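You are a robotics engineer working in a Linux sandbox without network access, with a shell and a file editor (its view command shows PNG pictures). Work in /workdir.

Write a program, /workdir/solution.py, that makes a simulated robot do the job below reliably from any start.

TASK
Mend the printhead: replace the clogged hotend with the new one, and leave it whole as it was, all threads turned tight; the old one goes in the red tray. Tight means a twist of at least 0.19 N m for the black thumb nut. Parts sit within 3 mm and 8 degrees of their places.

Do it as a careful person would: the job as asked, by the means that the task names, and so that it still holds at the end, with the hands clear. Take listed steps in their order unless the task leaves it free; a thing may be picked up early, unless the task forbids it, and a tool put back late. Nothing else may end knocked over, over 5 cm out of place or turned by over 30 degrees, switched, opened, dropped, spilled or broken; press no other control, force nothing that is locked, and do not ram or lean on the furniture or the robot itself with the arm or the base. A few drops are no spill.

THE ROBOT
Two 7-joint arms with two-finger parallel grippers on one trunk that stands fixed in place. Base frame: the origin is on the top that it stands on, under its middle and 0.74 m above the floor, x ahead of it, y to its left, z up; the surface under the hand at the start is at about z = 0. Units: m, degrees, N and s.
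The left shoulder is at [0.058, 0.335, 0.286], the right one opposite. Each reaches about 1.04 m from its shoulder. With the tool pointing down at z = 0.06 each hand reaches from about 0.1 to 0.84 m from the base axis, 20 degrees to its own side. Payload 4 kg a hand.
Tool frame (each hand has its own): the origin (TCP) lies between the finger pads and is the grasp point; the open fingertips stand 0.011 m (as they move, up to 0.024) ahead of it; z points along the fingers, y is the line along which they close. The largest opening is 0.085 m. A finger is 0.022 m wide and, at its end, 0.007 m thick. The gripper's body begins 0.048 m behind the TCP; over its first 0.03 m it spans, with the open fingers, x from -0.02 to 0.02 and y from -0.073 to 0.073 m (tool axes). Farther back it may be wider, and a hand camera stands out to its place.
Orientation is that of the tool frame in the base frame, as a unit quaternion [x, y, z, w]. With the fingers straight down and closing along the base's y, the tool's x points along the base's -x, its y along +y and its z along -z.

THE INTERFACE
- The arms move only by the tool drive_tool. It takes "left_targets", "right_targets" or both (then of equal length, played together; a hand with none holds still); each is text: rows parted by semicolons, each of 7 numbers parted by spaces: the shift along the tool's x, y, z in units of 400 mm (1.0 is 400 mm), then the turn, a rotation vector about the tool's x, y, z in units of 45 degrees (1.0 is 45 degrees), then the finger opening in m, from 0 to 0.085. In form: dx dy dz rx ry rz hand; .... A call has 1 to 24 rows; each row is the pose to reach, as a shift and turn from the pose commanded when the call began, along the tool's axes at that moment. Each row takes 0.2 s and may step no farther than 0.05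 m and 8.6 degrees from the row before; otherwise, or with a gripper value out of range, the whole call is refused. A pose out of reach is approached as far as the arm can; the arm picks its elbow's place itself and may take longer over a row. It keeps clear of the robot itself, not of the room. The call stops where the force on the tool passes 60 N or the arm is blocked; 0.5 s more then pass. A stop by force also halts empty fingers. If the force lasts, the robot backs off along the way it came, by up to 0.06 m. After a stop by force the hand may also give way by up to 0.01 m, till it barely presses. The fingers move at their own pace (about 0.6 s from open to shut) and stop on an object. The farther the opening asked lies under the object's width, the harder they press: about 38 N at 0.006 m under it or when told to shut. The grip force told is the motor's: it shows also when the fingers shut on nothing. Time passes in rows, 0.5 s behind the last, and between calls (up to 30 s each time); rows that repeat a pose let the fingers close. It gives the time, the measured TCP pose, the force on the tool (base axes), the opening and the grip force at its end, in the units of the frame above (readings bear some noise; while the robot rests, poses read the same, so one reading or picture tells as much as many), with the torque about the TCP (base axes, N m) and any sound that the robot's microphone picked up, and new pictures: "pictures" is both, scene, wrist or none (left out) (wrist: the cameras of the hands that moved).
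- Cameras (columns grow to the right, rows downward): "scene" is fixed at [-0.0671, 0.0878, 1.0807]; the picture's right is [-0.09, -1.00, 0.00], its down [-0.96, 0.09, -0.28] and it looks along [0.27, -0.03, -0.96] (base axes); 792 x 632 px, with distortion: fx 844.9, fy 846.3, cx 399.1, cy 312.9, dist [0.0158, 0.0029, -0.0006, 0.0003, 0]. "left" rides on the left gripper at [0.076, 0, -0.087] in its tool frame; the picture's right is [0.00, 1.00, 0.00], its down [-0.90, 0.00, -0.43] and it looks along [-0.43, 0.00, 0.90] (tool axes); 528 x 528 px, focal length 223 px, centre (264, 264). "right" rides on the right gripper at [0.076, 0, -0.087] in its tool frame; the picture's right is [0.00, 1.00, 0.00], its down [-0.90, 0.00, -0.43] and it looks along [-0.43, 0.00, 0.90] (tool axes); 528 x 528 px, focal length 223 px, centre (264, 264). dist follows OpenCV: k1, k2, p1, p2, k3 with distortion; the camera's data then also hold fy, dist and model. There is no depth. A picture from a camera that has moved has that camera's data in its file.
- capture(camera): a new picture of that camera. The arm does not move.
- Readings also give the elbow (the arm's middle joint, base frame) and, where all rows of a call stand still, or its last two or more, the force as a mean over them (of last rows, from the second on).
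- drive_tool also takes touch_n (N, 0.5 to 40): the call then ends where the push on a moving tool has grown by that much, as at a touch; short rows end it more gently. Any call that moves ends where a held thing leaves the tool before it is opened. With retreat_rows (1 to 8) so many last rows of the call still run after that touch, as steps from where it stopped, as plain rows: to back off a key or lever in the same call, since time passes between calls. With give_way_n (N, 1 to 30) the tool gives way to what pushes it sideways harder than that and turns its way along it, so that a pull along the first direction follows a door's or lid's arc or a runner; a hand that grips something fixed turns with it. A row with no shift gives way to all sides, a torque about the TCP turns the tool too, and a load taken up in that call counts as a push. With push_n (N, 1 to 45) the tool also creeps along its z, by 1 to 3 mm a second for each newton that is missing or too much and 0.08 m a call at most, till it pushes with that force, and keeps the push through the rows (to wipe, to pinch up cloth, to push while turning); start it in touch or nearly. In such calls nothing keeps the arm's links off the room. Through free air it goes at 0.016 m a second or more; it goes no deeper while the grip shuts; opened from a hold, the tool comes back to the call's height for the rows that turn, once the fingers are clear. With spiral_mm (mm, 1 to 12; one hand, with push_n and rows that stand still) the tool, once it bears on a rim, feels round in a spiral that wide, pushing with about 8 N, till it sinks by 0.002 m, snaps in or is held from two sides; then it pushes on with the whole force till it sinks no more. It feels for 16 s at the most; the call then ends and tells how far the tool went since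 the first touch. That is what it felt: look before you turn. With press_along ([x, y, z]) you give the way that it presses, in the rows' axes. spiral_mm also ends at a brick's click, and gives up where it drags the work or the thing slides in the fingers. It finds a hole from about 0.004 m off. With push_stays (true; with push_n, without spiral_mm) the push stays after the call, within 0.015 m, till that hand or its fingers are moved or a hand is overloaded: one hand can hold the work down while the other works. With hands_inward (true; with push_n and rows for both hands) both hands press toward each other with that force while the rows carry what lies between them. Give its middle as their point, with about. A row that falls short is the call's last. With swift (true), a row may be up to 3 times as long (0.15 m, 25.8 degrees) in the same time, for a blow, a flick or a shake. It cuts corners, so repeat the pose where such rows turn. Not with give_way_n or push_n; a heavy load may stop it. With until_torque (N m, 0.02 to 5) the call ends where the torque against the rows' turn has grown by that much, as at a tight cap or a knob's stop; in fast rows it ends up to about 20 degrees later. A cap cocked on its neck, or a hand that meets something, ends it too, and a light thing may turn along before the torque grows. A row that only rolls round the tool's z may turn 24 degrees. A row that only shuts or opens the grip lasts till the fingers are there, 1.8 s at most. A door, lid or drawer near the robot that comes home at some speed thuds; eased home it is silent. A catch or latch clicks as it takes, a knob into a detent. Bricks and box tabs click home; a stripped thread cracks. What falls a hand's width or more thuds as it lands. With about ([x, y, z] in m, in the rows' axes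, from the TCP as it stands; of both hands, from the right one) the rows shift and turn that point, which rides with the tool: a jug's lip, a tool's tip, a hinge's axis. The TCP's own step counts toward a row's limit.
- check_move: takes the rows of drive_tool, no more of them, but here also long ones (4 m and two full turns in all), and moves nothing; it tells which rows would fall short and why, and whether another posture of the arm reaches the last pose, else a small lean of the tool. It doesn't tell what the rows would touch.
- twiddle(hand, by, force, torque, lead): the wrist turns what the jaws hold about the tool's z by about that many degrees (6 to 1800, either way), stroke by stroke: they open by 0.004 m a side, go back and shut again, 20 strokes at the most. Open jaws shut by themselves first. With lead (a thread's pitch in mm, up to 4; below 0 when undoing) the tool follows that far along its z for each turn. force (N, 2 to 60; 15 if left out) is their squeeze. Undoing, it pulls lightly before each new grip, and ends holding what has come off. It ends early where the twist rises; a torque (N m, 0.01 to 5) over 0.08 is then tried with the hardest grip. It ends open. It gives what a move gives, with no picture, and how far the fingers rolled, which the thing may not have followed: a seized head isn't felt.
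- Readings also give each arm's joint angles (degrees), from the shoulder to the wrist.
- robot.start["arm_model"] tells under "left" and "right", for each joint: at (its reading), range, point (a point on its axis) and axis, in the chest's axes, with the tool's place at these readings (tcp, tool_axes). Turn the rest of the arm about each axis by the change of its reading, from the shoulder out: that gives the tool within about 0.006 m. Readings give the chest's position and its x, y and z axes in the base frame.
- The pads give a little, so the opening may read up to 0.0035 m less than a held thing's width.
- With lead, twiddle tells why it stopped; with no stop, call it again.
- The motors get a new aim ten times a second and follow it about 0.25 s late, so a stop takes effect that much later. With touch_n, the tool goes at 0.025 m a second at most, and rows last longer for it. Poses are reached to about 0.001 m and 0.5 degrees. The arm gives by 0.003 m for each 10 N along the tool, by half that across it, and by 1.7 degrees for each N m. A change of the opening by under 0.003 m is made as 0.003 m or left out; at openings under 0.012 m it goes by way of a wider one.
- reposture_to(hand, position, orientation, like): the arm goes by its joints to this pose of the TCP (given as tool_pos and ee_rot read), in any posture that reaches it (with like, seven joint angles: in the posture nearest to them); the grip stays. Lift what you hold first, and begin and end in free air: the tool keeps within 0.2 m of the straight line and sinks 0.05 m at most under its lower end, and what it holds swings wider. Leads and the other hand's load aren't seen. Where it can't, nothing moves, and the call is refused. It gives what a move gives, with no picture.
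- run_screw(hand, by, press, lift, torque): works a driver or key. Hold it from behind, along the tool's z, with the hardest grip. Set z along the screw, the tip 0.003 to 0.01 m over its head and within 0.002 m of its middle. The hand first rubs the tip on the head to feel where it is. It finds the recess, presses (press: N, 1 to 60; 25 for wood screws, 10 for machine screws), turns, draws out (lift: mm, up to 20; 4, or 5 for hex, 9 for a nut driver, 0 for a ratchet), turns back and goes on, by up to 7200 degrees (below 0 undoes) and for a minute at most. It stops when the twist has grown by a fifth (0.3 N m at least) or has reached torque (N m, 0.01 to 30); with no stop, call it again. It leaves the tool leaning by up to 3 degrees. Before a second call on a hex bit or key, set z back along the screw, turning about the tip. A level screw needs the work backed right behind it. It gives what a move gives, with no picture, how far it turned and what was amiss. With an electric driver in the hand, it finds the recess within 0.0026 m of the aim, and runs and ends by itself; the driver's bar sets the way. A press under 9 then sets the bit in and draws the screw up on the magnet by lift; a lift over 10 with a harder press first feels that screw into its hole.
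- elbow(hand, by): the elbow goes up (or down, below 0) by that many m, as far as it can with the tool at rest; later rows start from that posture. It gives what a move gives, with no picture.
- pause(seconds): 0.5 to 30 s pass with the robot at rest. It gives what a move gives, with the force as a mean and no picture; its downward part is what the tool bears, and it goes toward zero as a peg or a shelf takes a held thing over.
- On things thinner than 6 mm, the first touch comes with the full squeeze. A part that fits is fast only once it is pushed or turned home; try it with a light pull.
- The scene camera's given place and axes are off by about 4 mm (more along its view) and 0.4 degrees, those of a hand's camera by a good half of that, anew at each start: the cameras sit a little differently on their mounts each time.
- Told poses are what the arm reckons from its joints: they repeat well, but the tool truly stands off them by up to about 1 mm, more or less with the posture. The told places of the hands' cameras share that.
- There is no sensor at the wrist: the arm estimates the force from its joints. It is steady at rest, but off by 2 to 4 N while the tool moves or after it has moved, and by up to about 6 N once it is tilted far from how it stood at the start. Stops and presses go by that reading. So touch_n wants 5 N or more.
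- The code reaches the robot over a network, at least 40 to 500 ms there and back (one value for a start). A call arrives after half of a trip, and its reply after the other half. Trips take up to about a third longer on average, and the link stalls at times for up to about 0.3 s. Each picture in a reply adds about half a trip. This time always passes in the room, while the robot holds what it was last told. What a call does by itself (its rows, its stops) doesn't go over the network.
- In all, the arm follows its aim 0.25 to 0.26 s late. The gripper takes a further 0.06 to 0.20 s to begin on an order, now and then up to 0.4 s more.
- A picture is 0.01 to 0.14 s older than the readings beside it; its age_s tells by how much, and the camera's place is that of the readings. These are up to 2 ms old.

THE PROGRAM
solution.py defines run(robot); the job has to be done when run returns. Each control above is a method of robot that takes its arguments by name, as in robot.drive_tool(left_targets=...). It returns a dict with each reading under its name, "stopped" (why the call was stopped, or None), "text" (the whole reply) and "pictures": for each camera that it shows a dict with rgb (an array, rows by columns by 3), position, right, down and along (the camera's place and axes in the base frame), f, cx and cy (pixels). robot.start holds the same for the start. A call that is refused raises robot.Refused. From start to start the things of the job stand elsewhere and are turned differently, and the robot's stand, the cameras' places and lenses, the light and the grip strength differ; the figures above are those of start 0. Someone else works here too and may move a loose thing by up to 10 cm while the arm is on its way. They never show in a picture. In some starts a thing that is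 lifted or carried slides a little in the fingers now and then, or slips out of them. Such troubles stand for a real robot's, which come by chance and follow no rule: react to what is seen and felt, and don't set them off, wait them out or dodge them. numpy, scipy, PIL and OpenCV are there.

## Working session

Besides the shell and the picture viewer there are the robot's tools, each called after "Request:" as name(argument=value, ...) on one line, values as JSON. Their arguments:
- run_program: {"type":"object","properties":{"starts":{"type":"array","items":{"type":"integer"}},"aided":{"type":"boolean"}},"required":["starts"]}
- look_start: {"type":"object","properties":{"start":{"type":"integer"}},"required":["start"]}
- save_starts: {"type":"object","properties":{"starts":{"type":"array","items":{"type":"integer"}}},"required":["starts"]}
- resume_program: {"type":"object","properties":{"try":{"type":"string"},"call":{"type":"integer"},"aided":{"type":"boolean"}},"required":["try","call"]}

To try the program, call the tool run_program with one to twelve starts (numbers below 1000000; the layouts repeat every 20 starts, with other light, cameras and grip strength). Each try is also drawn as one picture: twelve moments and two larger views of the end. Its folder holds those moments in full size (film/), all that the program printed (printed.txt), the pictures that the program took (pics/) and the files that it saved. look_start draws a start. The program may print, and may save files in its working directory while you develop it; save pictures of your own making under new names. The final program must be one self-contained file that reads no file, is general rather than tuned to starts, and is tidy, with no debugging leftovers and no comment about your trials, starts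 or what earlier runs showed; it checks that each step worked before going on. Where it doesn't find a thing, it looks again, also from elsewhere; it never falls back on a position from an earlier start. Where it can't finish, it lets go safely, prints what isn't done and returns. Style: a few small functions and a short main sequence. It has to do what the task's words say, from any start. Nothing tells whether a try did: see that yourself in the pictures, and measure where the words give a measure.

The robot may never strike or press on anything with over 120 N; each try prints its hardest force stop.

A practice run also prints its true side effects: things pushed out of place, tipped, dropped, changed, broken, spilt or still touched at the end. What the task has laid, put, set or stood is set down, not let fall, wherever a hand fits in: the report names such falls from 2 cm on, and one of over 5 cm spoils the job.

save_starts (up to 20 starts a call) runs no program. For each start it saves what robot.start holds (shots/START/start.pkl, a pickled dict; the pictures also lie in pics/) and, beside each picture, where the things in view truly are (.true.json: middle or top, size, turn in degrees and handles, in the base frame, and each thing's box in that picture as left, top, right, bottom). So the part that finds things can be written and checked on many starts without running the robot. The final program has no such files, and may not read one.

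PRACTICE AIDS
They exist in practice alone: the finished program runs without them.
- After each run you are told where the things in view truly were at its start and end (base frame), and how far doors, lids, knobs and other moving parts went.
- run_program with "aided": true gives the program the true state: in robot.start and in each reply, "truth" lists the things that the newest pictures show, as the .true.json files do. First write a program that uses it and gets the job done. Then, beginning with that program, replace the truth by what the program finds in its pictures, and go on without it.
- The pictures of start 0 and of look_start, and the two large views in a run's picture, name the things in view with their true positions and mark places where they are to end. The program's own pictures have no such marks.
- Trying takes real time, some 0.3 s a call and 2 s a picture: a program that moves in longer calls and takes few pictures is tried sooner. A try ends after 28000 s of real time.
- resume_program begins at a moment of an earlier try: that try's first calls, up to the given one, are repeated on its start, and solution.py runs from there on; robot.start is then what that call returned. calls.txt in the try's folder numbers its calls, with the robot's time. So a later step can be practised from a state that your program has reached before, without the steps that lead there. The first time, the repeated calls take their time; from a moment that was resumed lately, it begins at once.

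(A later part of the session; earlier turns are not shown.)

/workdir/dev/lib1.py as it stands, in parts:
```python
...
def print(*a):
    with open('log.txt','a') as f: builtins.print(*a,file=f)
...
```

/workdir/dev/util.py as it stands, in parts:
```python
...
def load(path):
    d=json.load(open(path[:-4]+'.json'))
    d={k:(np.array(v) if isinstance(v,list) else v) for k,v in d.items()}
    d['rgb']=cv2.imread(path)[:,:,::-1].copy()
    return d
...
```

View /workdir/v/a.png

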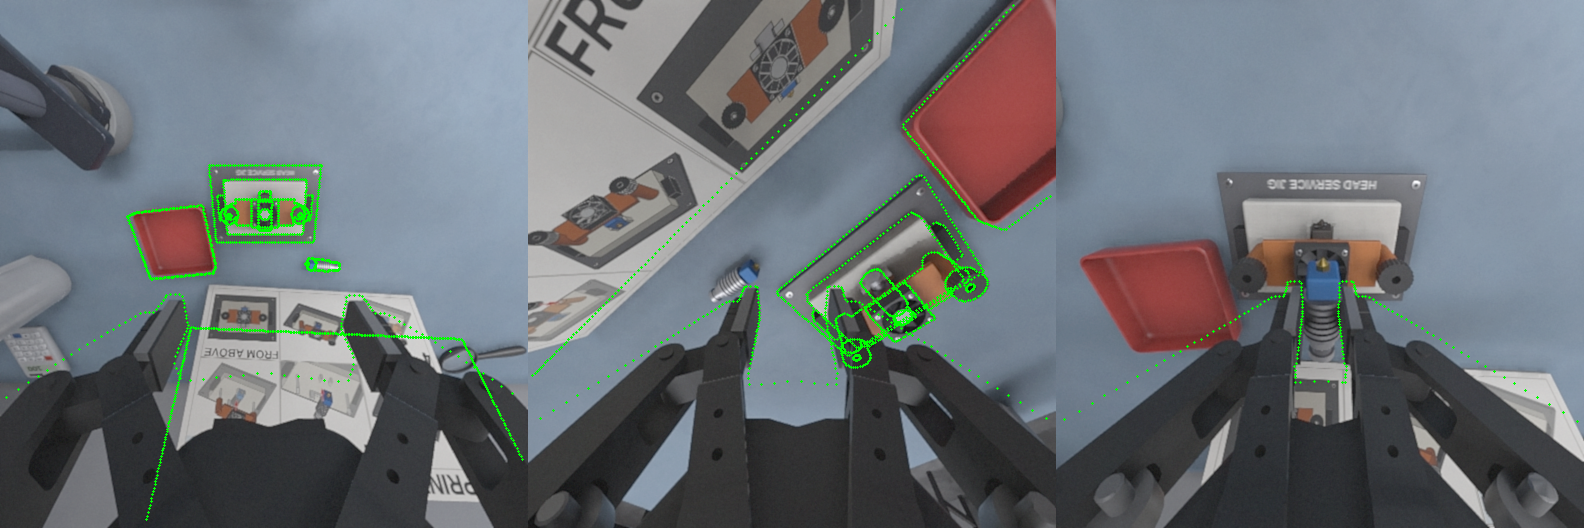

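```bash
cd /workdir && ls && ls dev runs && cat dev/lib1.py
```

```text
dev
mont.py
pics
runs
shots
show_truth.py
solution.py
start0
v
dev:
e1.py
e2.py
e3.py
e4.py
e5.py
e6.py
e7.py
g1.py
g2.py
g3.py
geo.py
lib0.py
lib1.py
util.py

runs:
002_start0
003_start0
004_start0
005_start0
006_start0
007_start1
007_start13
007_start15
007_start17
007_start19
007_start4
007_start6
007_start9
008_start0
import numpy as np, cv2, pickle, builtins
from scipy.spatial.transform import Rotation
def print(*a):
    with open('log.txt','a') as f: builtins.print(*a,file=f)
inv=np.linalg.inv
def frame(at=(0,0,0), turn=(0,0,0)):
    pose=np.eye(4); pose[:3,:3]=Rotation.from_rotvec(turn,degrees=True).as_matrix(); pose[:3,3]=at
    return pose
def rotvec(pose): return Rotation.from_matrix(pose[:3,:3]).as_rotvec(degrees=True)
DOWN=frame(turn=(0,180,0))
def tool(at,yaw,lean=(0,0,0)): return frame(at,lean)@frame(turn=(0,0,yaw))@DOWN
def split(pose):
    up=pose[:3,2]; axis=np.cross([0,0,1],up); n=np.linalg.norm(axis)
    lean=axis/max(n,1e-12)*np.degrees(np.arctan2(n,up[2]))
    return rotvec(frame(turn=-lean)@pose)[2],lean
def wrap(a): return (a+180)%360-180
def bearing(v): return np.degrees(np.arctan2(v[1],v[0]))
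class Arm:
    def __init__(s,robot,hand):
        s.robot,s.hand,s.reply=robot,hand,robot.start
        m=robot.start['arm_model'][hand]
        s.shoulder=np.array(robot.start['chest position'])+[*m['point'][0][:2],0]
        s.sense=-np.sign(np.dot(m['axis'][6],m['tool_axes'][2]))
        s.aim=s.pose; s.opening=0.085
    def read(s,k): return s.reply[s.hand+'_'+k]
    @property
    def pose(s): return frame(s.read('tool_pos'),Rotation.from_quat(s.read('ee_rot')).as_rotvec(degrees=True))
    def log(s,tag=''):
        r=s.reply; y,l=split(s.pose@DOWN)
        extra=[l[:200] for l in r['text'].split('\n') if not l.startswith(('left_','right_','chest','t:')) and 'joints allow' not in l]
        print(tag,s.hand[0],'t',r['t'],'p',s.read('tool_pos'),'err',np.round((s.pose-s.aim)[:3,3]*1e3,1),'yaw %.1f'%y,np.round(l[:2],1),'F',s.read('ft_force'),'w',s.read('grip_width'),s.read('grasp_force'),'j',np.round(s.read('joint angles')).astype(int),extra)
    def rows(s,poses):
        out=[];last=np.zeros(3)
        for p in poses:
            rel=inv(s.aim)@p; v=rotvec(rel)
            if np.linalg.norm(v-last)>180: v=v*(1-360/np.linalg.norm(v))
            last=v; out.append(' '.join('%.6f'%x for x in [*rel[:3,3]/0.4,*v/45,s.opening]))
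        return {s.hand+'_targets':'; '.join(out)}
    def drive(s,poses,**kw):
        for k in range(0,len(poses),24):
            s.reply=s.robot.drive_tool(**s.rows(poses[k:k+24]),**kw)
            s.aim=poses[k:k+24][-1].copy()
            if s.reply['stopped'] or 'out of reach' in s.reply['text'] or 'push_n' in kw:
                s.log('   stop'); s.aim=s.pose; return False
        return True
    def path(s,goal,step=0.04):
        (y0,l0),(y1,l1)=split(s.aim@DOWN),split(goal@DOWN); a,b=s.aim[:3,3],goal[:3,3]
        az0,az1=bearing(a-s.shoulder),bearing(b-s.shoulder)
        roll=s.sense*s.read('joint angles')[6]; roll+=wrap(y0-az0-180-roll)
        turn=wrap(y1-az1-180)-roll+wrap(az1-az0)
        if abs(wrap(y1-y0))<10 and abs(wrap(az1-az0))<10: turn=wrap(y1-y0)
        n=int(max(np.linalg.norm(b-a)/step,(abs(turn)+np.linalg.norm(l1-l0))/8.3))+1
        return [tool(a+(b-a)*t,y0+turn*t,l0+(l1-l0)*t) for t in np.arange(1,n+1)/n]
    def go(s,goal,step=0.04,**kw): return s.drive(s.path(goal,step),**kw)
    def grip(s,w): s.opening=w; s.drive([s.aim])
    def snap(s,tag=''):
        r=s.robot.capture(camera=s.hand)
        SHOTS.append(dict(tag=tag,pic=r['pictures'][s.hand],tool=s.pose,width=s.read('grip_width'),truth=r.get('truth')))
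        pickle.dump(SHOTS,open('shots.pkl','wb')); return r
SHOTS=[]
def truth(r,name): return [x for x in r['truth'] if x['name']==name]
def tr(r,name): return [(x['centre'],x['yaw'],x['tilt']) for x in truth(r,name)]
```

```bash
cd /workdir && cat dev/geo.py && cat dev/e6.py
```

```text
import numpy as np, cv2, json, pickle
from scipy.spatial import ConvexHull
from scipy.spatial.transform import Rotation
from scipy.optimize import least_squares
inv=np.linalg.inv
def frame(at=(0,0,0), turn=(0,0,0)):
    pose=np.eye(4); pose[:3,:3]=Rotation.from_rotvec(turn,degrees=True).as_matrix(); pose[:3,3]=at
    return pose
def rotvec(pose): return Rotation.from_matrix(pose[:3,:3]).as_rotvec(degrees=True)
def moved(pose,p): return np.asarray(p)@pose[:3,:3].T+pose[:3,3]
def box(x,y,z): return np.array([(a,b,c) for a in x for b in y for c in z],float)
def disc(d,z,x=0,y=0):
    a=np.arange(20)*np.pi/10; r=d/2*1.008
    return np.array([(x+r*np.cos(t),y+r*np.sin(t),h) for h in z for t in a])
def shaft(d,y): return disc(d,y)[:,[0,2,1]]
def pm(a): return (-a,a)
class Shape:
    def __init__(s,*solids,spacing=2.5):
        planes,edges=[],[]
        for i,(colour,corners) in enumerate(solids):
            h=ConvexHull(corners/1000); planes.append(np.unique(h.equations.round(7),axis=0))
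            for f,k in np.ndindex(h.neighbors.shape):
                o=h.neighbors[f,k]; n1,n2=h.equations[[f,o],:3]
                if f<o and n1@n2<0.9999:
                    a,b=h.points[np.delete(h.simplices[f],k)]; L=np.linalg.norm(b-a); n=round(L*1000/spacing+0.3)
                    edges+=[[*(a+(b-a)*(j+.5)/n),*(b-a)/L,*n1,*n2,i] for j in range(n)]
        s.planes=np.vstack(planes); s.first=np.cumsum([0]+[len(p) for p in planes[:-1]])
        s.colours=np.array([c for c,_ in solids]+['']); s.edges=np.array(edges)
    def cast(s,eye,rays):
        slope=rays@s.planes[:,:3].T+1e-12; t=-(s.planes[:,:3]@eye+s.planes[:,3])/slope
        a=np.maximum.reduceat(np.where(slope<0,t,0),s.first,axis=1); b=np.minimum.reduceat(np.where(slope>0,t,np.inf),s.first,axis=1)
        d=np.where(a<b,a,np.inf); return np.where(np.isfinite(d.min(1)),d.argmin(1),-1),d.min(1)
class View:
    def __init__(s,p,tool=None):
        s.rgb=p['rgb']; s.f=np.array([p['f'],p.get('fy',p['f'])]); s.c=np.array([p['cx'],p['cy']])-0.5
        s.pose=frame(p['position']); s.pose[:3,:3]=Rotation.from_matrix(np.array([p['right'],p['down'],p['along']]).T).as_matrix()
        s.told=s.pose.copy(); s.tool=tool
        s.img=cv2.GaussianBlur(s.rgb.astype('f4'),(0,0),0.7)
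    def project(s,X,pose=None):
        c=moved(inv(s.pose if pose is None else pose),X); return c[...,:2]/c[...,2:]*s.f+s.c
    def rays(s,uv): return np.c_[(uv-s.c)/s.f,np.ones(len(uv))]@s.pose[:3,:3].T
def outline(v,shape,pose):
    eye=moved(inv(pose),v.pose[:3,3]); e=shape.edges; d=eye-e[:,:3]
    e=e[(d*e[:,6:9]).sum(1)*(d*e[:,9:12]).sum(1)<0]
    uv=v.project(moved(pose,e[:,:3])); t=v.project(moved(pose,e[:,:3]+1e-4*e[:,3:6]))-uv
    n=t[:,::-1]*[1,-1]/np.linalg.norm(t,axis=1)[:,None]
    a,b=[shape.cast(eye,v.rays(uv+k*n)@pose[:3,:3])[0] for k in (1,-1)]
    ok=((a==e[:,12])|(b==e[:,12]))&(shape.colours[a]!=shape.colours[b])&(uv>4).all(1)&(uv<np.array(v.rgb.shape[1::-1])-5).all(1)
    n[a==e[:,12]]*=-1
    return e[ok],uv[ok],n[ok]
def match(v,uv,n,reach):
    s=np.arange(-reach-1,reach+1.01,0.25); t=n[:,::-1]*[1,-1]
    pr=0
    for k in (-1,0,1):
        q=((uv+k*t)[:,None]+s[:,None]*n[:,None]).astype('f4'); pr=pr+cv2.remap(v.img,q[...,0],q[...,1],cv2.INTER_CUBIC)/3
    g=np.linalg.norm(pr[:,8:]-pr[:,:-8],axis=2); s=s[4:-4]
    pk=(g>=np.roll(g,1,1))&(g>=np.roll(g,-1,1)); pk[:,[0,-1]]=False
    rel=g/(pr[:,4:-4].mean(2)+15)
    k=(pk*np.minimum(rel,0.5)*np.exp(-0.5*(s/reach)**2*2)).argmax(1); i=np.arange(len(k))
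    return s[k],(rel*pk)[i,k]
def draw(v,items,crop,k=4):
    im=(255*(v.rgb[:,:,::-1]/255.)**0.65).astype('uint8')[crop[1]:crop[3],crop[0]:crop[2]]
    im=cv2.resize(im,None,fx=k,fy=k,interpolation=cv2.INTER_CUBIC)
    for sh,p in items:
        for q in outline(v,sh,p)[1]: cv2.circle(im,tuple(np.round((q-crop[:2]+0.5)*k-0.5).astype(int)),1,(0,255,0),-1)
    return im
def jig(g):
    w,l,c=g['bx'],g['by'],g['ch']
    return Shape(('grey',box(pm(g['px']),pm(g['py']),(0,g['pz']))),
      ('white',box(pm(w),pm(l),(g['bz'],g['top']))),
      *[('dark',box((s*66,s*g['cx']),pm(g['cy']),(8,g['cz']))) for s in (-1,1)],spacing=4)
def cover(g):
    return Shape(('orange',box(pm(g['ox']),pm(g['oy']),(g['oz0'],g['oz1']))),('dark',box(pm(g['f']),pm(g['f']),(g['oz1'],g['fz']))),
      ('metal',disc(g['hub'],(g['fz'],g['fz']+.1))),*[('orange',disc(g['post'],(-20,g['postz']),s*52)) for s in (-1,1)])
def hotend(g):
    return Shape(('blue',box(pm(g['hx']),(g['h0'],g['h1']),pm(g['hh']))),('metal',shaft(g['fd'],(g['f0'],g['f1']))),('metal',shaft(g['nd'],(g['f1'],g['n1']))),('brass',np.vstack([shaft(7,(g['h0'],-28.5)),[0,-32,0]])))
def nut(g): return Shape(('dark',disc(g['nut'],(g['nz'],7))),('black',disc(g['hole'],(7,7.1))))
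G=dict(px=90,py=65,pz=8,bx=65,by=43,ch=0.3,bz=8,top=26,cx=78,cy=20,cz=22,ox=45,oy=20,oz0=6,oz1=10,f=20,fz=19.5,hz=20.2,hub=16,post=18,postz=16,hx=8,h0=-27,h1=-14,hh=8,fd=22,f0=-12,f1=14,nd=16,n1=32,nut=24.6,hole=6.4,nz=-3)
def loadv(path):
    d=json.load(open(path[:-4]+'.json')); d['rgb']=cv2.imread(path)[:,:,::-1].copy(); return View(d)
def run(robot):
    arms=[Arm(robot,h) for h in ('left','right')]
    S=robot.start
    J=truth(S,'fan cover')[0]; H=truth(S,'new hotend')[0]; T=truth(S,'head scrap')[0]['top']
    def cost(a):
        d=[np.hypot(*(np.array(p)-a.shoulder)[:2]) for p in (J['centre'],H['centre'],T)]
        return sum(w*max(0,abs(x-0.48)-0.15)**2 for w,x in zip((5,1,0.5),d))
    a,b=sorted(arms,key=cost)
    j=np.array(J['centre']); h=np.array(H['centre'])
    for x in arms:
        p=x.aim.copy(); p[2,3]=max(p[2,3],0.33); x.go(p)
    az=bearing(b.aim[:3,3]-b.shoulder); yaw=0; side=np.sign(b.shoulder[1])
    def park(az): return np.array([b.shoulder[0]+0.18*np.cos(np.radians(az)),b.shoulder[1]+0.18*np.sin(np.radians(az)),0.40])
    b.go(tool(park(az),0)); b.log('retract')
    ps=[]
    while min(np.hypot(*(park(az)-q)[:2]) for q in (j,h))<0.33 and az*side<100:
        az+=8*side; yaw+=8*side; ps.append(tool(park(az),yaw))
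    if ps: b.drive(ps); b.log('swing')
    y=J['yaw']+90
    v=(j-a.shoulder)[:2]; q=a.shoulder[:2]+v*min(1,0.52/np.linalg.norm(v))
    a.go(tool([*q,0.31],y)); a.log('survey'); a.snap('survey')
    az=bearing(v)
    for rel in ((300,180,60) if a.sense*a.read('joint angles')[6]>0 else (60,180,300)):
        a.go(tool([*j[:2],0.13],az+rel)); a.log('cal'); r=a.snap('cal')
    print(tr(r,'new hotend'),tr(r,'red tray'))
    def leaned(at,yaw):
        v=np.array(at)-a.shoulder; ax=np.cross([0,0,1],v); ax/=np.linalg.norm(ax)
        for t in sorted(range(-40,41,2),key=abs):
            p=tool(at,yaw,ax*t); d=np.linalg.norm(p[:3,3]-0.31*p[:3,2]-a.shoulder)
            if 0.265<d<0.715: return p
    for k in range(2):
        r=a.reply if truth(a.reply,'new hotend') else S
        H=truth(r,'new hotend')[0]; h=np.array(H['centre']); hy=H['yaw']+90
        if abs(wrap(hy-bearing(h-a.shoulder)))<25: hy+=180
        a.go(leaned([*h[:2],0.13 if k==0 else 0.07],hy)); a.log('hover'); r=a.snap('hot'); print(tr(r,'new hotend'))
    H=truth(r,'new hotend')[0]; h=np.array(H['centre'])
    a.opening=0.04
    g=leaned(h+[0,0,0.015],hy); g[:3,3]=h; g=g@frame([0,0,-0.015 if g[2,2]<-0.999 else -0.019])
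    c=robot.check_move(**a.rows([g])); print('CHECK',{k:v for k,v in c.items() if k not in('truth','pictures')})
    a.go(g,0.006,touch_n=8); a.log('at'); a.grip(0.014); a.log('grip')
    up=g.copy(); up[2,3]=0.13; a.go(up)
    def inhand():
        t=truth(a.reply,'new hotend')
        if t: print('   t',a.reply['t'],'inhand',np.round((inv(a.pose)@[*t[0]['centre'],1])[:3]*1e3,1),t[0]['tilt'],a.read('grip_width'),a.read('grasp_force'))
    inhand()
    for k in range(3):
        a.go(tool([*j[:2],0.125],y)); inhand()
        if k==0: a.snap('held')
        a.go(up); inhand()
    a.go(frame([0,0,0.015])@g); a.go(frame([0,0,-0.004])@g,0.002,touch_n=6); a.grip(0.04); a.go(frame([0,0,0.06])@g); a.snap('hot')
    a.go(up); a.go(leaned([*T[:2],0.13],bearing(np.array(T)-a.shoulder)-60)); a.log('tray'); a.snap('tray')
```

```bash
cd /workdir && cat dev/g2.py && cat dev/g3.py && cat mont.py && cat show_truth.py
```

```text
from geo import *
from scipy.spatial import cKDTree
R='runs/00%d_start0/pics/%03d_right.png'
o=[('jig',R%(4,k)) for k in (102,104,106,108)]+[('jig',R%(2,k)) for k in (2,4,7)]+[('jig',R%(3,66)),('jig',R%(6,287)),('cover',R%(3,66)),('cover2',R%(4,79)),('cover2',R%(4,81))]+[('hot',R%(4,k)) for k in (116,120,122)]+[('hot',R%(2,4)),('hot',R%(2,11)),('nut',R%(3,63)),('nut',R%(4,116)),('nut',R%(4,120))]+[(n,R%(5,k)) for k in (178,180) for n in ('hot2','jig')]
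obs=[(n,0,loadv(p)) for n,p in o]
P0={'jig':frame((.23,.2,0),(0,0,-90)),'cover':frame((.23,.2,.046),(0,0,-90)),'cover2':frame((.366,-.081,.02),(0,0,-90)),'hot':frame((.254,.028,.011),(0,0,58)),'nut':frame((.168,-.031,.007)),'hot2':frame((.229,.2,.037),(0,0,-90))}
SS=[1,6,15,17,19,4,9,13]
for c,s in enumerate(SS):
    S=pickle.load(open(f'runs/007_start{s}/shots.pkl','rb')); T={t['name']:t for t in S[0]['truth']}
    P0[f'jig_{s}']=frame(T['fan cover']['centre'][:2]+[0],(0,0,T['fan cover']['yaw'])); P0[f'hot_{s}']=frame(T['new hotend']['centre'],(0,0,T['new hotend']['yaw']))
    for k in (1,2,3): obs.append((f'jig_{s}',c+1,View(S[k]['pic'],S[k]['tool'])))
    for k in (4,5): obs.append((f'hot_{s}',c+1,View(S[k]['pic'],S[k]['tool'])))
mk={n:{'jig':jig,'cov':cover,'hot':hotend,'nut':nut}[n[:3]] for n in P0}
names=list(P0); keys=[k for k in G if k not in('ch','hz')]; NC=54
x=np.zeros(NC+3*len(names)+1); g=dict(G)
def pose(x,n): i=NC+3*names.index(n); return frame((x[i]/1e3,x[i+1]/1e3,x[-1]/1e3))@P0[n]@frame(turn=(0,0,x[i+2]))
def cam(x,c): return frame(x[6*c:6*c+3]/1e3,x[6*c+3:6*c+6])
for reach in (6,5,4,3,2,2,1.5,1.5):
    S={f:f(g) for f in set(mk.values())}; A=[];b=[]
    dS={k:{f:f({**g,k:g[k]+0.01}).edges for f in S} for k in keys}
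    for n,c,v in obs:
        v.pose=v.told@cam(x,c); P=pose(x,n)
        e,uv,nn=outline(v,S[mk[n]],P)
        if len(e)==0: continue
        off,st=match(v,uv,nn,reach); w=(st>0.1)/np.sqrt(1+(off/(reach/3))**2)
        J=np.zeros((len(x)+len(keys),len(e))); i0=NC+3*names.index(n)
        for i in [*range(6*c,6*c+6),i0,i0+1,i0+2,len(x)-1]:
            y=x.copy(); y[i]+=0.01; J[i]=((v.project(moved(pose(y,n),e[:,:3]),v.told@cam(y,c))-uv)*nn).sum(1)/0.01
        for m,k in enumerate(keys):
            E=dS[k][mk[n]]; d,j=cKDTree(E[:,:3]).query(e[:,:3]); J[len(x)+m]=(d<5e-5)*((v.project(moved(P,E[j,:3]))-uv)*nn).sum(1)/0.01
        A.append(J.T*w[:,None]); b.append(off*w)
    A=np.vstack(A);b=np.concatenate(b); pr=np.r_[([0.7]*3+[5]*3)*9,[0.5]*(len(x)-NC-1),30,[0.5 if reach<5 else 20]*len(keys)]; cur=np.r_[x,[g[k]-G[k] for k in keys]]
    d=np.linalg.lstsq(np.vstack([A,np.diag(pr)]),np.r_[b,-pr*cur],rcond=None)[0]
    x+=d[:len(x)]
    for k,q in zip(keys,d[len(x):]): g[k]+=q
print(np.sqrt((b**2).mean()))
np.set_printoptions(suppress=True,precision=2)
for c in range(1,9):
    v=[v for n,cc,v in obs if cc==c][0]; m=inv(v.tool)@v.told@cam(x,c); i=NC+3*names.index(f'jig_{SS[c-1]}')
    print(SS[c-1],x[6*c:6*c+6],m[:3,3]*1e3,'jig',x[i:i+3],'hot',x[i+3:i+6])
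print(x[:6],{n:x[NC+3*i:NC+3+3*i] for i,n in enumerate(names[:6])}); print({k:round(float(v),1) for k,v in g.items()})
from geo import *
from collections import defaultdict
g={**G,'px': 90.2, 'py': 65.1, 'pz': 7.3, 'bx': 65.6, 'by': 43.6, 'bz': 7.0, 'top': 24.9, 'cx': 77.8, 'cy': 19.6, 'cz': 21.7, 'ox': 44.3, 'oy': 19.7, 'oz0': 6.2, 'oz1': 8.5, 'f': 20.0, 'fz': 19.7, 'hub': 15.6, 'post': 17.3, 'postz': 16.6, 'hx': 7.6, 'h0': -26.0, 'h1': -14.2, 'hh': 10.0, 'fd': 21.2, 'f0': -11.3, 'f1': 13.4, 'nd': 15.5, 'n1': 32.0, 'nut': 24.4, 'hole': 6.0, 'nz': -2.9}
def gripper(w):
    h=w/2; tip=np.sqrt(57.15**2-(h-5.2)**2)-33.15
    pad=box(pm(11),(h,h+7.5),(tip-38,tip))
    link=np.vstack([box(pm(11),(h+7,h+13),[tip-15]),box(pm(14),(h,h+24),[tip-43]),box(pm(20),(5,73),(-72,-95))])
    return Shape(*[('hand',p*[1,s,1]) for p in (pad,link) for s in (-1,1)],('hand',disc(86,(-140,-62))),('hand',box(pm(18),pm(20),(-70,-48))))
def feats(v):
    l=np.log(cv2.GaussianBlur(v.rgb.astype('f4'),(0,0),1.0)+8); f=np.dstack([l.mean(2),l[...,2]-l[...,0],l[...,1]-(l[...,0]+l[...,2])/2])
    s=cv2.resize(f,None,fx=1/8,fy=1/8,interpolation=cv2.INTER_AREA).reshape(-1,3); t=np.median(s[s[:,1]>np.percentile(s[:,1],95)-0.1],axis=0)
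    return f-t,t
st=defaultdict(list); T=[]; ims=[]
tray=Shape(('red',box(pm(58),pm(58),(0,28))))
np.set_printoptions(suppress=True,precision=2)
for s in [1,6,15,17,19,4,9,13]:
    S=pickle.load(open(f'runs/007_start{s}/shots.pkl','rb'))
    for k in (0,1,2,3,4,5,8):
        v=View(S[k]['pic'],S[k]['tool']); f,t=feats(v); T.append(t)
        items=[(gripper(S[k]['width']*1e3),S[k]['tool'])]
        for x in S[0]['truth']:
            if 'centre' not in x: continue
            P=frame(x['centre'],(0,0,x['yaw']))
            if x['name']=='fan cover': items+=[(cover(g),P),(jig(g),P@frame([0,0,-.046]))]
            if x['name']=='black thumb nut': items.append((Shape(('nut',disc(24,(-3,7))),('black',disc(6,(7,7.1)))),P))
            if x['name']=='new hotend' and k<8: items.append((hotend(g),P))
            if x['name']=='clogged hotend': items.append((Shape(('brown',box(pm(8),(-26,-14),pm(10))),('x',shaft(22,(-12,32)))),P))
            if x['name']=='red tray': items.append((tray,P))
            if x['name']=='leaflet': items.append((Shape(('paper',np.vstack([box(pm(210),pm(96),[0]),box(pm(210),[45],[265])]))),P))
        uv=np.mgrid[0:528:2,0:528:2][::-1].reshape(2,-1).T; R=v.rays(uv); lab=np.full(len(uv),'',dtype='U8'); D=np.full(len(uv),np.inf)
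        X=v.pose[:3,3]-R*(v.pose[2,3]/R[:,2:]); lab[(R[:,2]<0)&(np.linalg.norm(X[:,:2]-items[2][1][:2,3],axis=1)<0.14)&(X[:,0]>0.17)]='table'
        for sh,P in items:
            i,d=sh.cast(moved(inv(P),v.pose[:3,3]),R@P[:3,:3]); m=d<D; lab[m]=sh.colours[i[m]]; D[m]=d[m]
        lab=lab.reshape(264,264)
        for c in np.unique(lab):
            m=cv2.erode((lab==c).astype('u1'),np.ones((3,3)))>0
            if m.sum()>3: q=f[::2,::2][m]; st[c].append(q[np.random.randint(len(q),size=200)])
        if (s,k) in ((13,0),(13,8)): ims.append(draw(v,items,(0,0,528,528),1))
    if s==13:
        v=View(S[6]['pic'],S[6]['tool']); ims.append(draw(v,[(gripper(22),v.tool)],(0,0,528,528),1))
    print(s,np.array(T[-7:]).min(0),np.array(T[-7:]).max(0))
for c,q in st.items():
    q=np.vstack(q); print('%-7s'%c,*np.percentile(q,[2,16,50,84,98],axis=0).T)
cv2.imwrite('v/a.png',np.hstack(ims))
import sys,cv2,numpy as np
# mont.py out cols scale files...
out=sys.argv[1]; cols=int(sys.argv[2]); sz=int(sys.argv[3]); fs=sys.argv[4:]
ims=[]
for f in fs:
    crop=None
    if ':' in f: f,c=f.split(':'); crop=list(map(int,c.split(',')))
    i=cv2.imread(f)
    if crop: i=i[crop[1]:crop[3],crop[0]:crop[2]]
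    k=sz/max(i.shape[:2]); i=cv2.resize(i,None,fx=k,fy=k,interpolation=cv2.INTER_CUBIC if k>1 else cv2.INTER_AREA)
    i=(255*(i/255.)**0.7).astype('uint8')
    cv2.putText(i,f.split('/')[-1][:-4],(2,14),0,0.5,(0,255,255),1)
    ims.append(i)
H=max(i.shape[0] for i in ims);W=max(i.shape[1] for i in ims)
rows=(len(ims)+cols-1)//cols
M=np.zeros((rows*H,cols*W,3),'uint8')
for k,i in enumerate(ims): M[k//cols*H:k//cols*H+i.shape[0],k%cols*W:k%cols*W+i.shape[1]]=i
cv2.imwrite(out,M)
import json,pickle
for s in range(20):
    th={}
    for c in ['scene','left','right']:
        d=json.load(open(f'shots/{s}/pics/000_{c}.true.json'))
        for t in d['things']:
            th[(t['name'],tuple(t.get('centre',t.get('top'))))]=t
    st=pickle.load(open(f'shots/{s}/start.pkl','rb'))
    print('==',s,st['left_tool_pos'],st['left_ee_rot'],st['right_tool_pos'],st['right_ee_rot'],st['chest position'], st['pictures']['scene']['position'])
    for k,t in sorted(th.items()):
        print('   ',t['name'],k[1],t['size'],t['yaw'],t.get('tilt'))
```

```bash
cd /workdir && python3 mont.py v/a.png 5 380 $(for s in $(seq 0 19); do echo shots/$s/pics/000_scene.png; done) && python3 - <<'E'
import json,pickle
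for s in range(20):
    th={}
    for c in ['scene','left','right']:
        d=json.load(open(f'shots/{s}/pics/000_{c}.true.json'))
        for t in d['things']:
            th[t['name']]=t
    st=pickle.load(open(f'shots/{s}/start.pkl','rb'))
    def f(n):
        t=th.get(n)
        if not t: return '-'
        c=t.get('centre',t.get('top')); return '(%.2f,%.2f|%d)'%(c[0],c[1],t['yaw'])
    print(s,'L',[round(x,2) for x in st['left_tool_pos']],'R',[round(x,2) for x in st['right_tool_pos']],'jig',f('fan cover'),'hot',f('new hotend'),'tray',f('red tray'),'leaf',f('leaflet'),'calc',f('calculator'),'mag',f('magnifier'), sorted(set(th)-{'fan cover','new hotend','red tray','leaflet','calculator','magnifier','black thumb nut','clogged hotend','head scrap'}))
E
```

```text
0 L [0.41, 0.61, 0.34] R [0.37, 0.07, 0.37] jig (0.23,0.20|-90) hot (0.25,0.03|58) tray (0.24,-0.15|-90) leaf (0.47,0.25|-79) calc - mag - ['magnifying glass']
1 L [0.44, 0.12, 0.3] R [0.49, -0.4, 0.31] jig (0.23,-0.05|-45) hot (0.34,-0.04|34) tray (0.40,-0.14|-137) leaf (0.48,0.09|-34) calc - mag - []
2 L [0.39, 0.44, 0.31] R [0.37, 0.04, 0.33] jig (0.23,0.20|-90) hot (0.30,-0.01|-58) tray (0.24,-0.15|-90) leaf (0.44,0.34|-83) calc - mag - ['magnifying glass']
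3 L [0.46, -0.01, 0.37] R [0.42, -0.35, 0.31] jig (0.23,-0.05|-45) hot (0.41,-0.19|-145) tray (0.49,-0.29|-45) leaf (0.46,0.09|-57) calc - mag - []
4 L [0.4, 0.48, 0.32] R [0.38, -0.01, 0.35] jig (0.38,0.19|-135) hot (0.15,0.14|-154) tray (0.13,-0.06|-135) leaf (0.49,0.01|-152) calc - mag - []
5 L [0.45, 0.45, 0.36] R [0.38, 0.02, 0.29] jig (0.38,0.19|-135) hot (0.29,0.04|127) tray (0.15,0.06|-94) leaf (0.60,0.01|-142) calc - mag - []
6 L [0.44, 0.52, 0.32] R [0.38, 0.01, 0.34] jig (0.28,0.25|-90) hot (0.23,0.42|108) tray (0.29,-0.10|-90) leaf (0.52,0.19|-92) calc - mag - ['magnifying glass']
7 L [0.46, 0.43, 0.37] R [0.38, 0.0, 0.37] jig (0.28,0.20|-90) hot (0.33,-0.02|-11) tray (0.29,-0.15|-90) leaf (0.56,0.17|-92) calc - mag - []
8 L [0.42, 0.53, 0.33] R [0.38, -0.03, 0.33] jig (0.28,0.20|-90) hot (0.28,0.02|-10) tray (0.29,-0.15|-90) leaf (0.52,0.28|-86) calc - mag - ['magnifying glass']
9 L [0.37, 0.27, 0.32] R [0.45, -0.08, 0.31] jig (0.30,0.12|-135) hot (0.36,0.04|-8) tray (0.21,-0.05|43) leaf (0.59,0.04|-141) calc - mag - []
10 L [0.34, 0.51, 0.37] R [0.37, 0.03, 0.27] jig (0.38,0.19|-135) hot (0.22,0.20|-81) tray (0.17,0.07|-51) leaf (0.54,0.05|-142) calc - mag - []
11 L [0.41, 0.58, 0.35] R [0.37, 0.03, 0.34] jig (0.23,0.20|-90) hot (0.21,-0.03|-47) tray (0.24,-0.15|-90) leaf (0.49,0.11|-75) calc - mag - ['magnifying glass']
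12 L [0.45, 0.52, 0.35] R [0.38, 0.01, 0.37] jig (0.23,0.20|-90) hot (0.23,-0.01|-177) tray (0.24,-0.15|-90) leaf (0.48,0.14|-75) calc - mag - ['magnifying glass']
13 L [0.46, 0.29, 0.35] R [0.45, -0.11, 0.31] jig (0.27,0.09|-135) hot (0.42,0.08|-51) tray (0.20,-0.07|51) leaf (0.52,-0.04|-138) calc - mag - []
14 L [0.41, 0.47, 0.3] R [0.38, -0.02, 0.31] jig (0.28,0.20|-90) hot (0.19,-0.04|-85) tray (0.29,-0.15|-90) leaf (0.50,0.09|-99) calc - mag - ['magnifying glass']
15 L [0.38, 0.26, 0.35] R [0.45, -0.07, 0.29] jig (0.30,0.12|-135) hot (0.18,-0.04|-133) tray - leaf (0.49,-0.01|-129) calc - mag - []
16 L [0.38, 0.5, 0.33] R [0.37, 0.04, 0.27] jig (0.28,0.25|-90) hot (0.21,0.05|-133) tray (0.29,-0.10|-90) leaf (0.52,0.13|-77) calc - mag - []
17 L [0.54, -0.0, 0.28] R [0.38, -0.54, 0.31] jig (0.23,-0.12|-45) hot (0.18,-0.26|136) tray (0.34,-0.31|-84) leaf (0.40,0.07|-54) calc - mag - []
18 L [0.46, 0.06, 0.37] R [0.43, -0.45, 0.34] jig (0.23,-0.05|-45) hot (0.23,-0.24|-80) tray (0.43,-0.21|-155) leaf (0.44,0.07|-40) calc - mag - []
19 L [0.35, 0.49, 0.36] R [0.37, 0.06, 0.29] jig (0.23,0.20|-90) hot (0.11,0.00|154) tray (0.24,-0.10|10) leaf (0.54,0.26|-84) calc - mag - []
```

View /workdir/v/a.png

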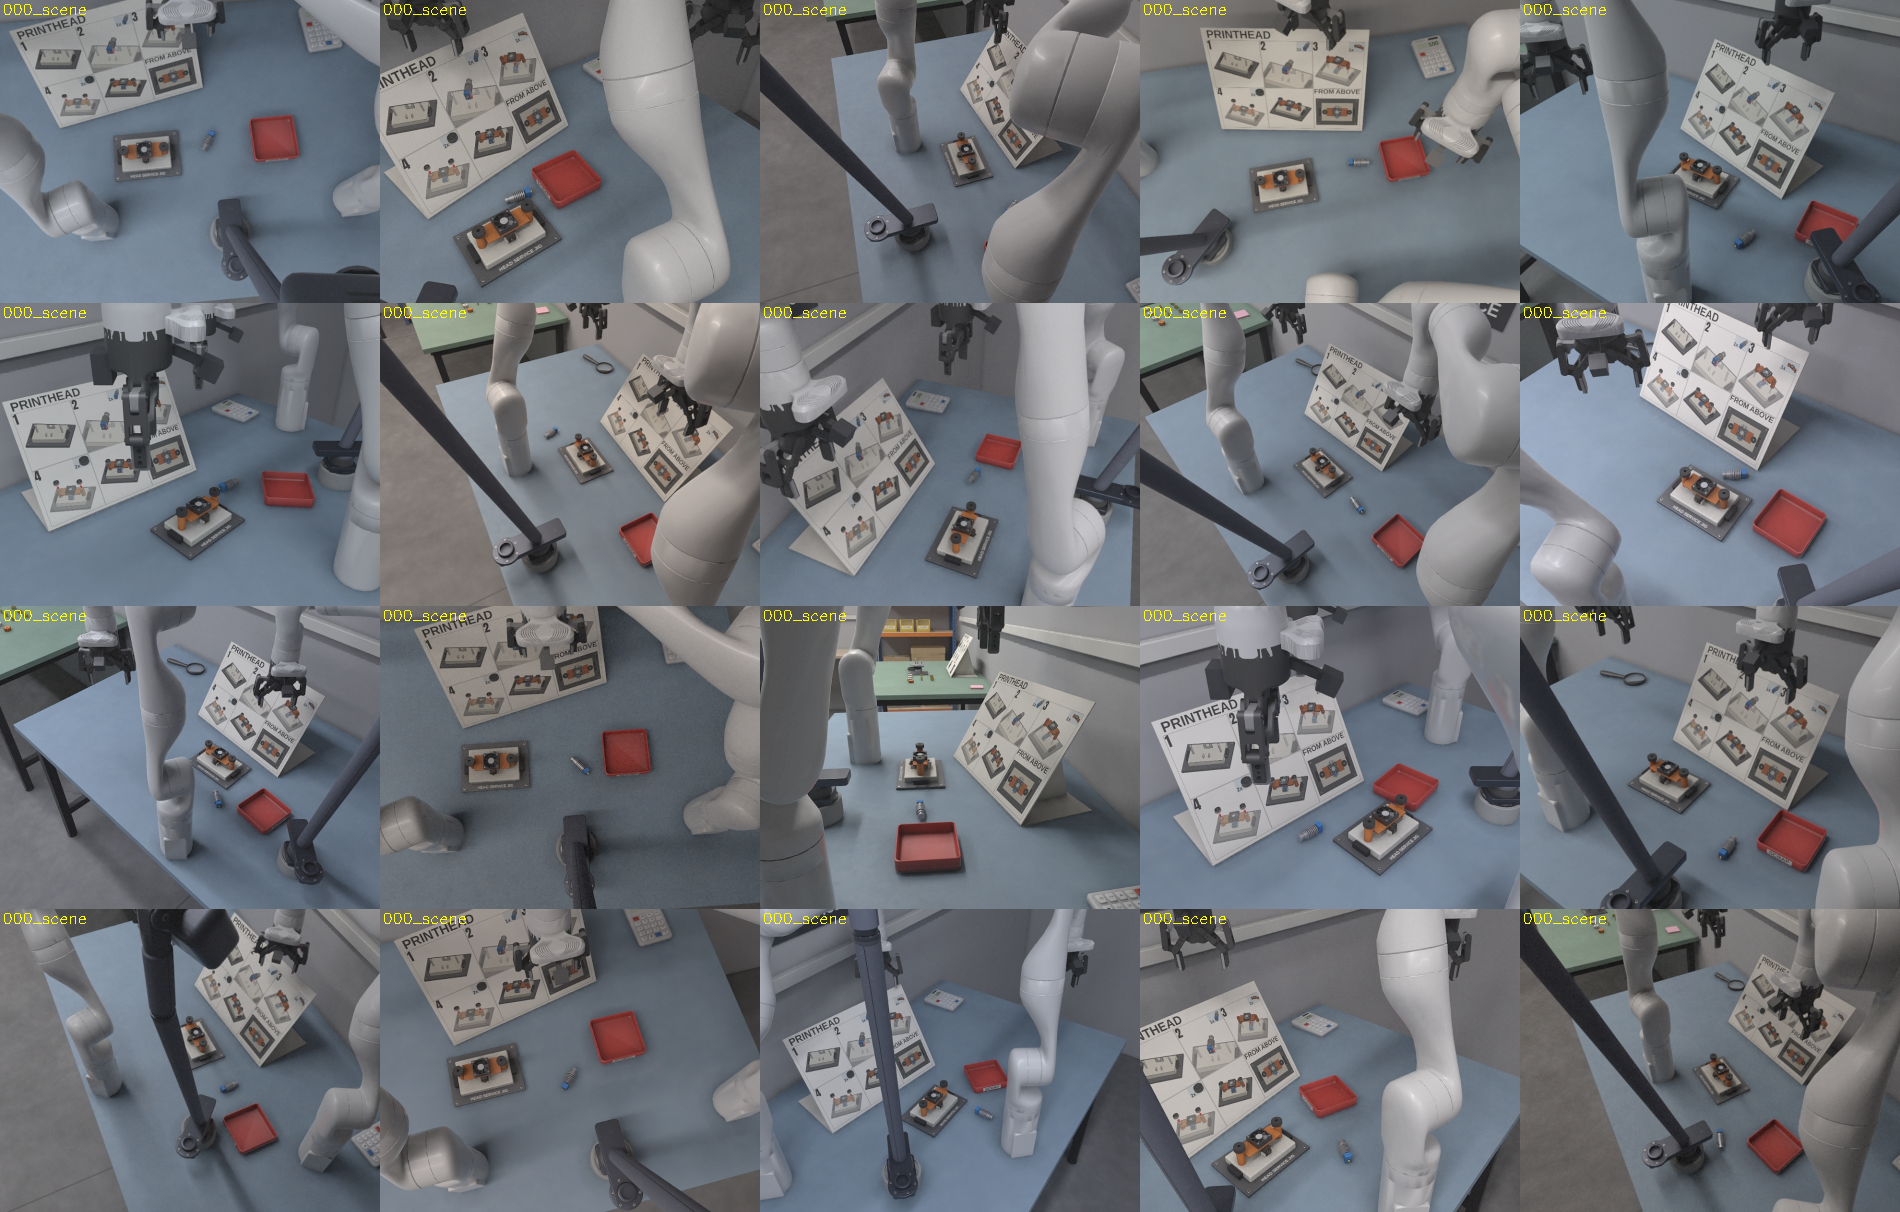

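```bash
cd /workdir && python3 mont.py v/a.png 8 230 $(for s in $(seq 0 19); do echo shots/$s/pics/000_left.png shots/$s/pics/000_right.png; done) && python3 - <<'E'
import pickle,cv2,numpy as np
ims=[]
for s,ks in ((9,(0,1,2,5,6)),(1,(0,2,4,6,8))):
    S=pickle.load(open(f'runs/007_start{s}/shots.pkl','rb'))
    ims.append(np.hstack([cv2.resize(S[k]['pic']['rgb'][:,:,::-1],(380,380),interpolation=cv2.INTER_AREA) for k in ks]))
fs=['003_start0/pics/036_right.png','003_start0/pics/072_right.png','004_start0/pics/104_right.png','005_start0/pics/178_right.png','005_start0/pics/223_right.png']
ims.append(np.hstack([cv2.resize(cv2.imread('runs/'+f),(380,380),interpolation=cv2.INTER_AREA) for f in fs]))
cv2.imwrite('v/b.png',(255*(np.vstack(ims)/255.)**0.75).astype('u1'))
E
```

```text
(no output)
```

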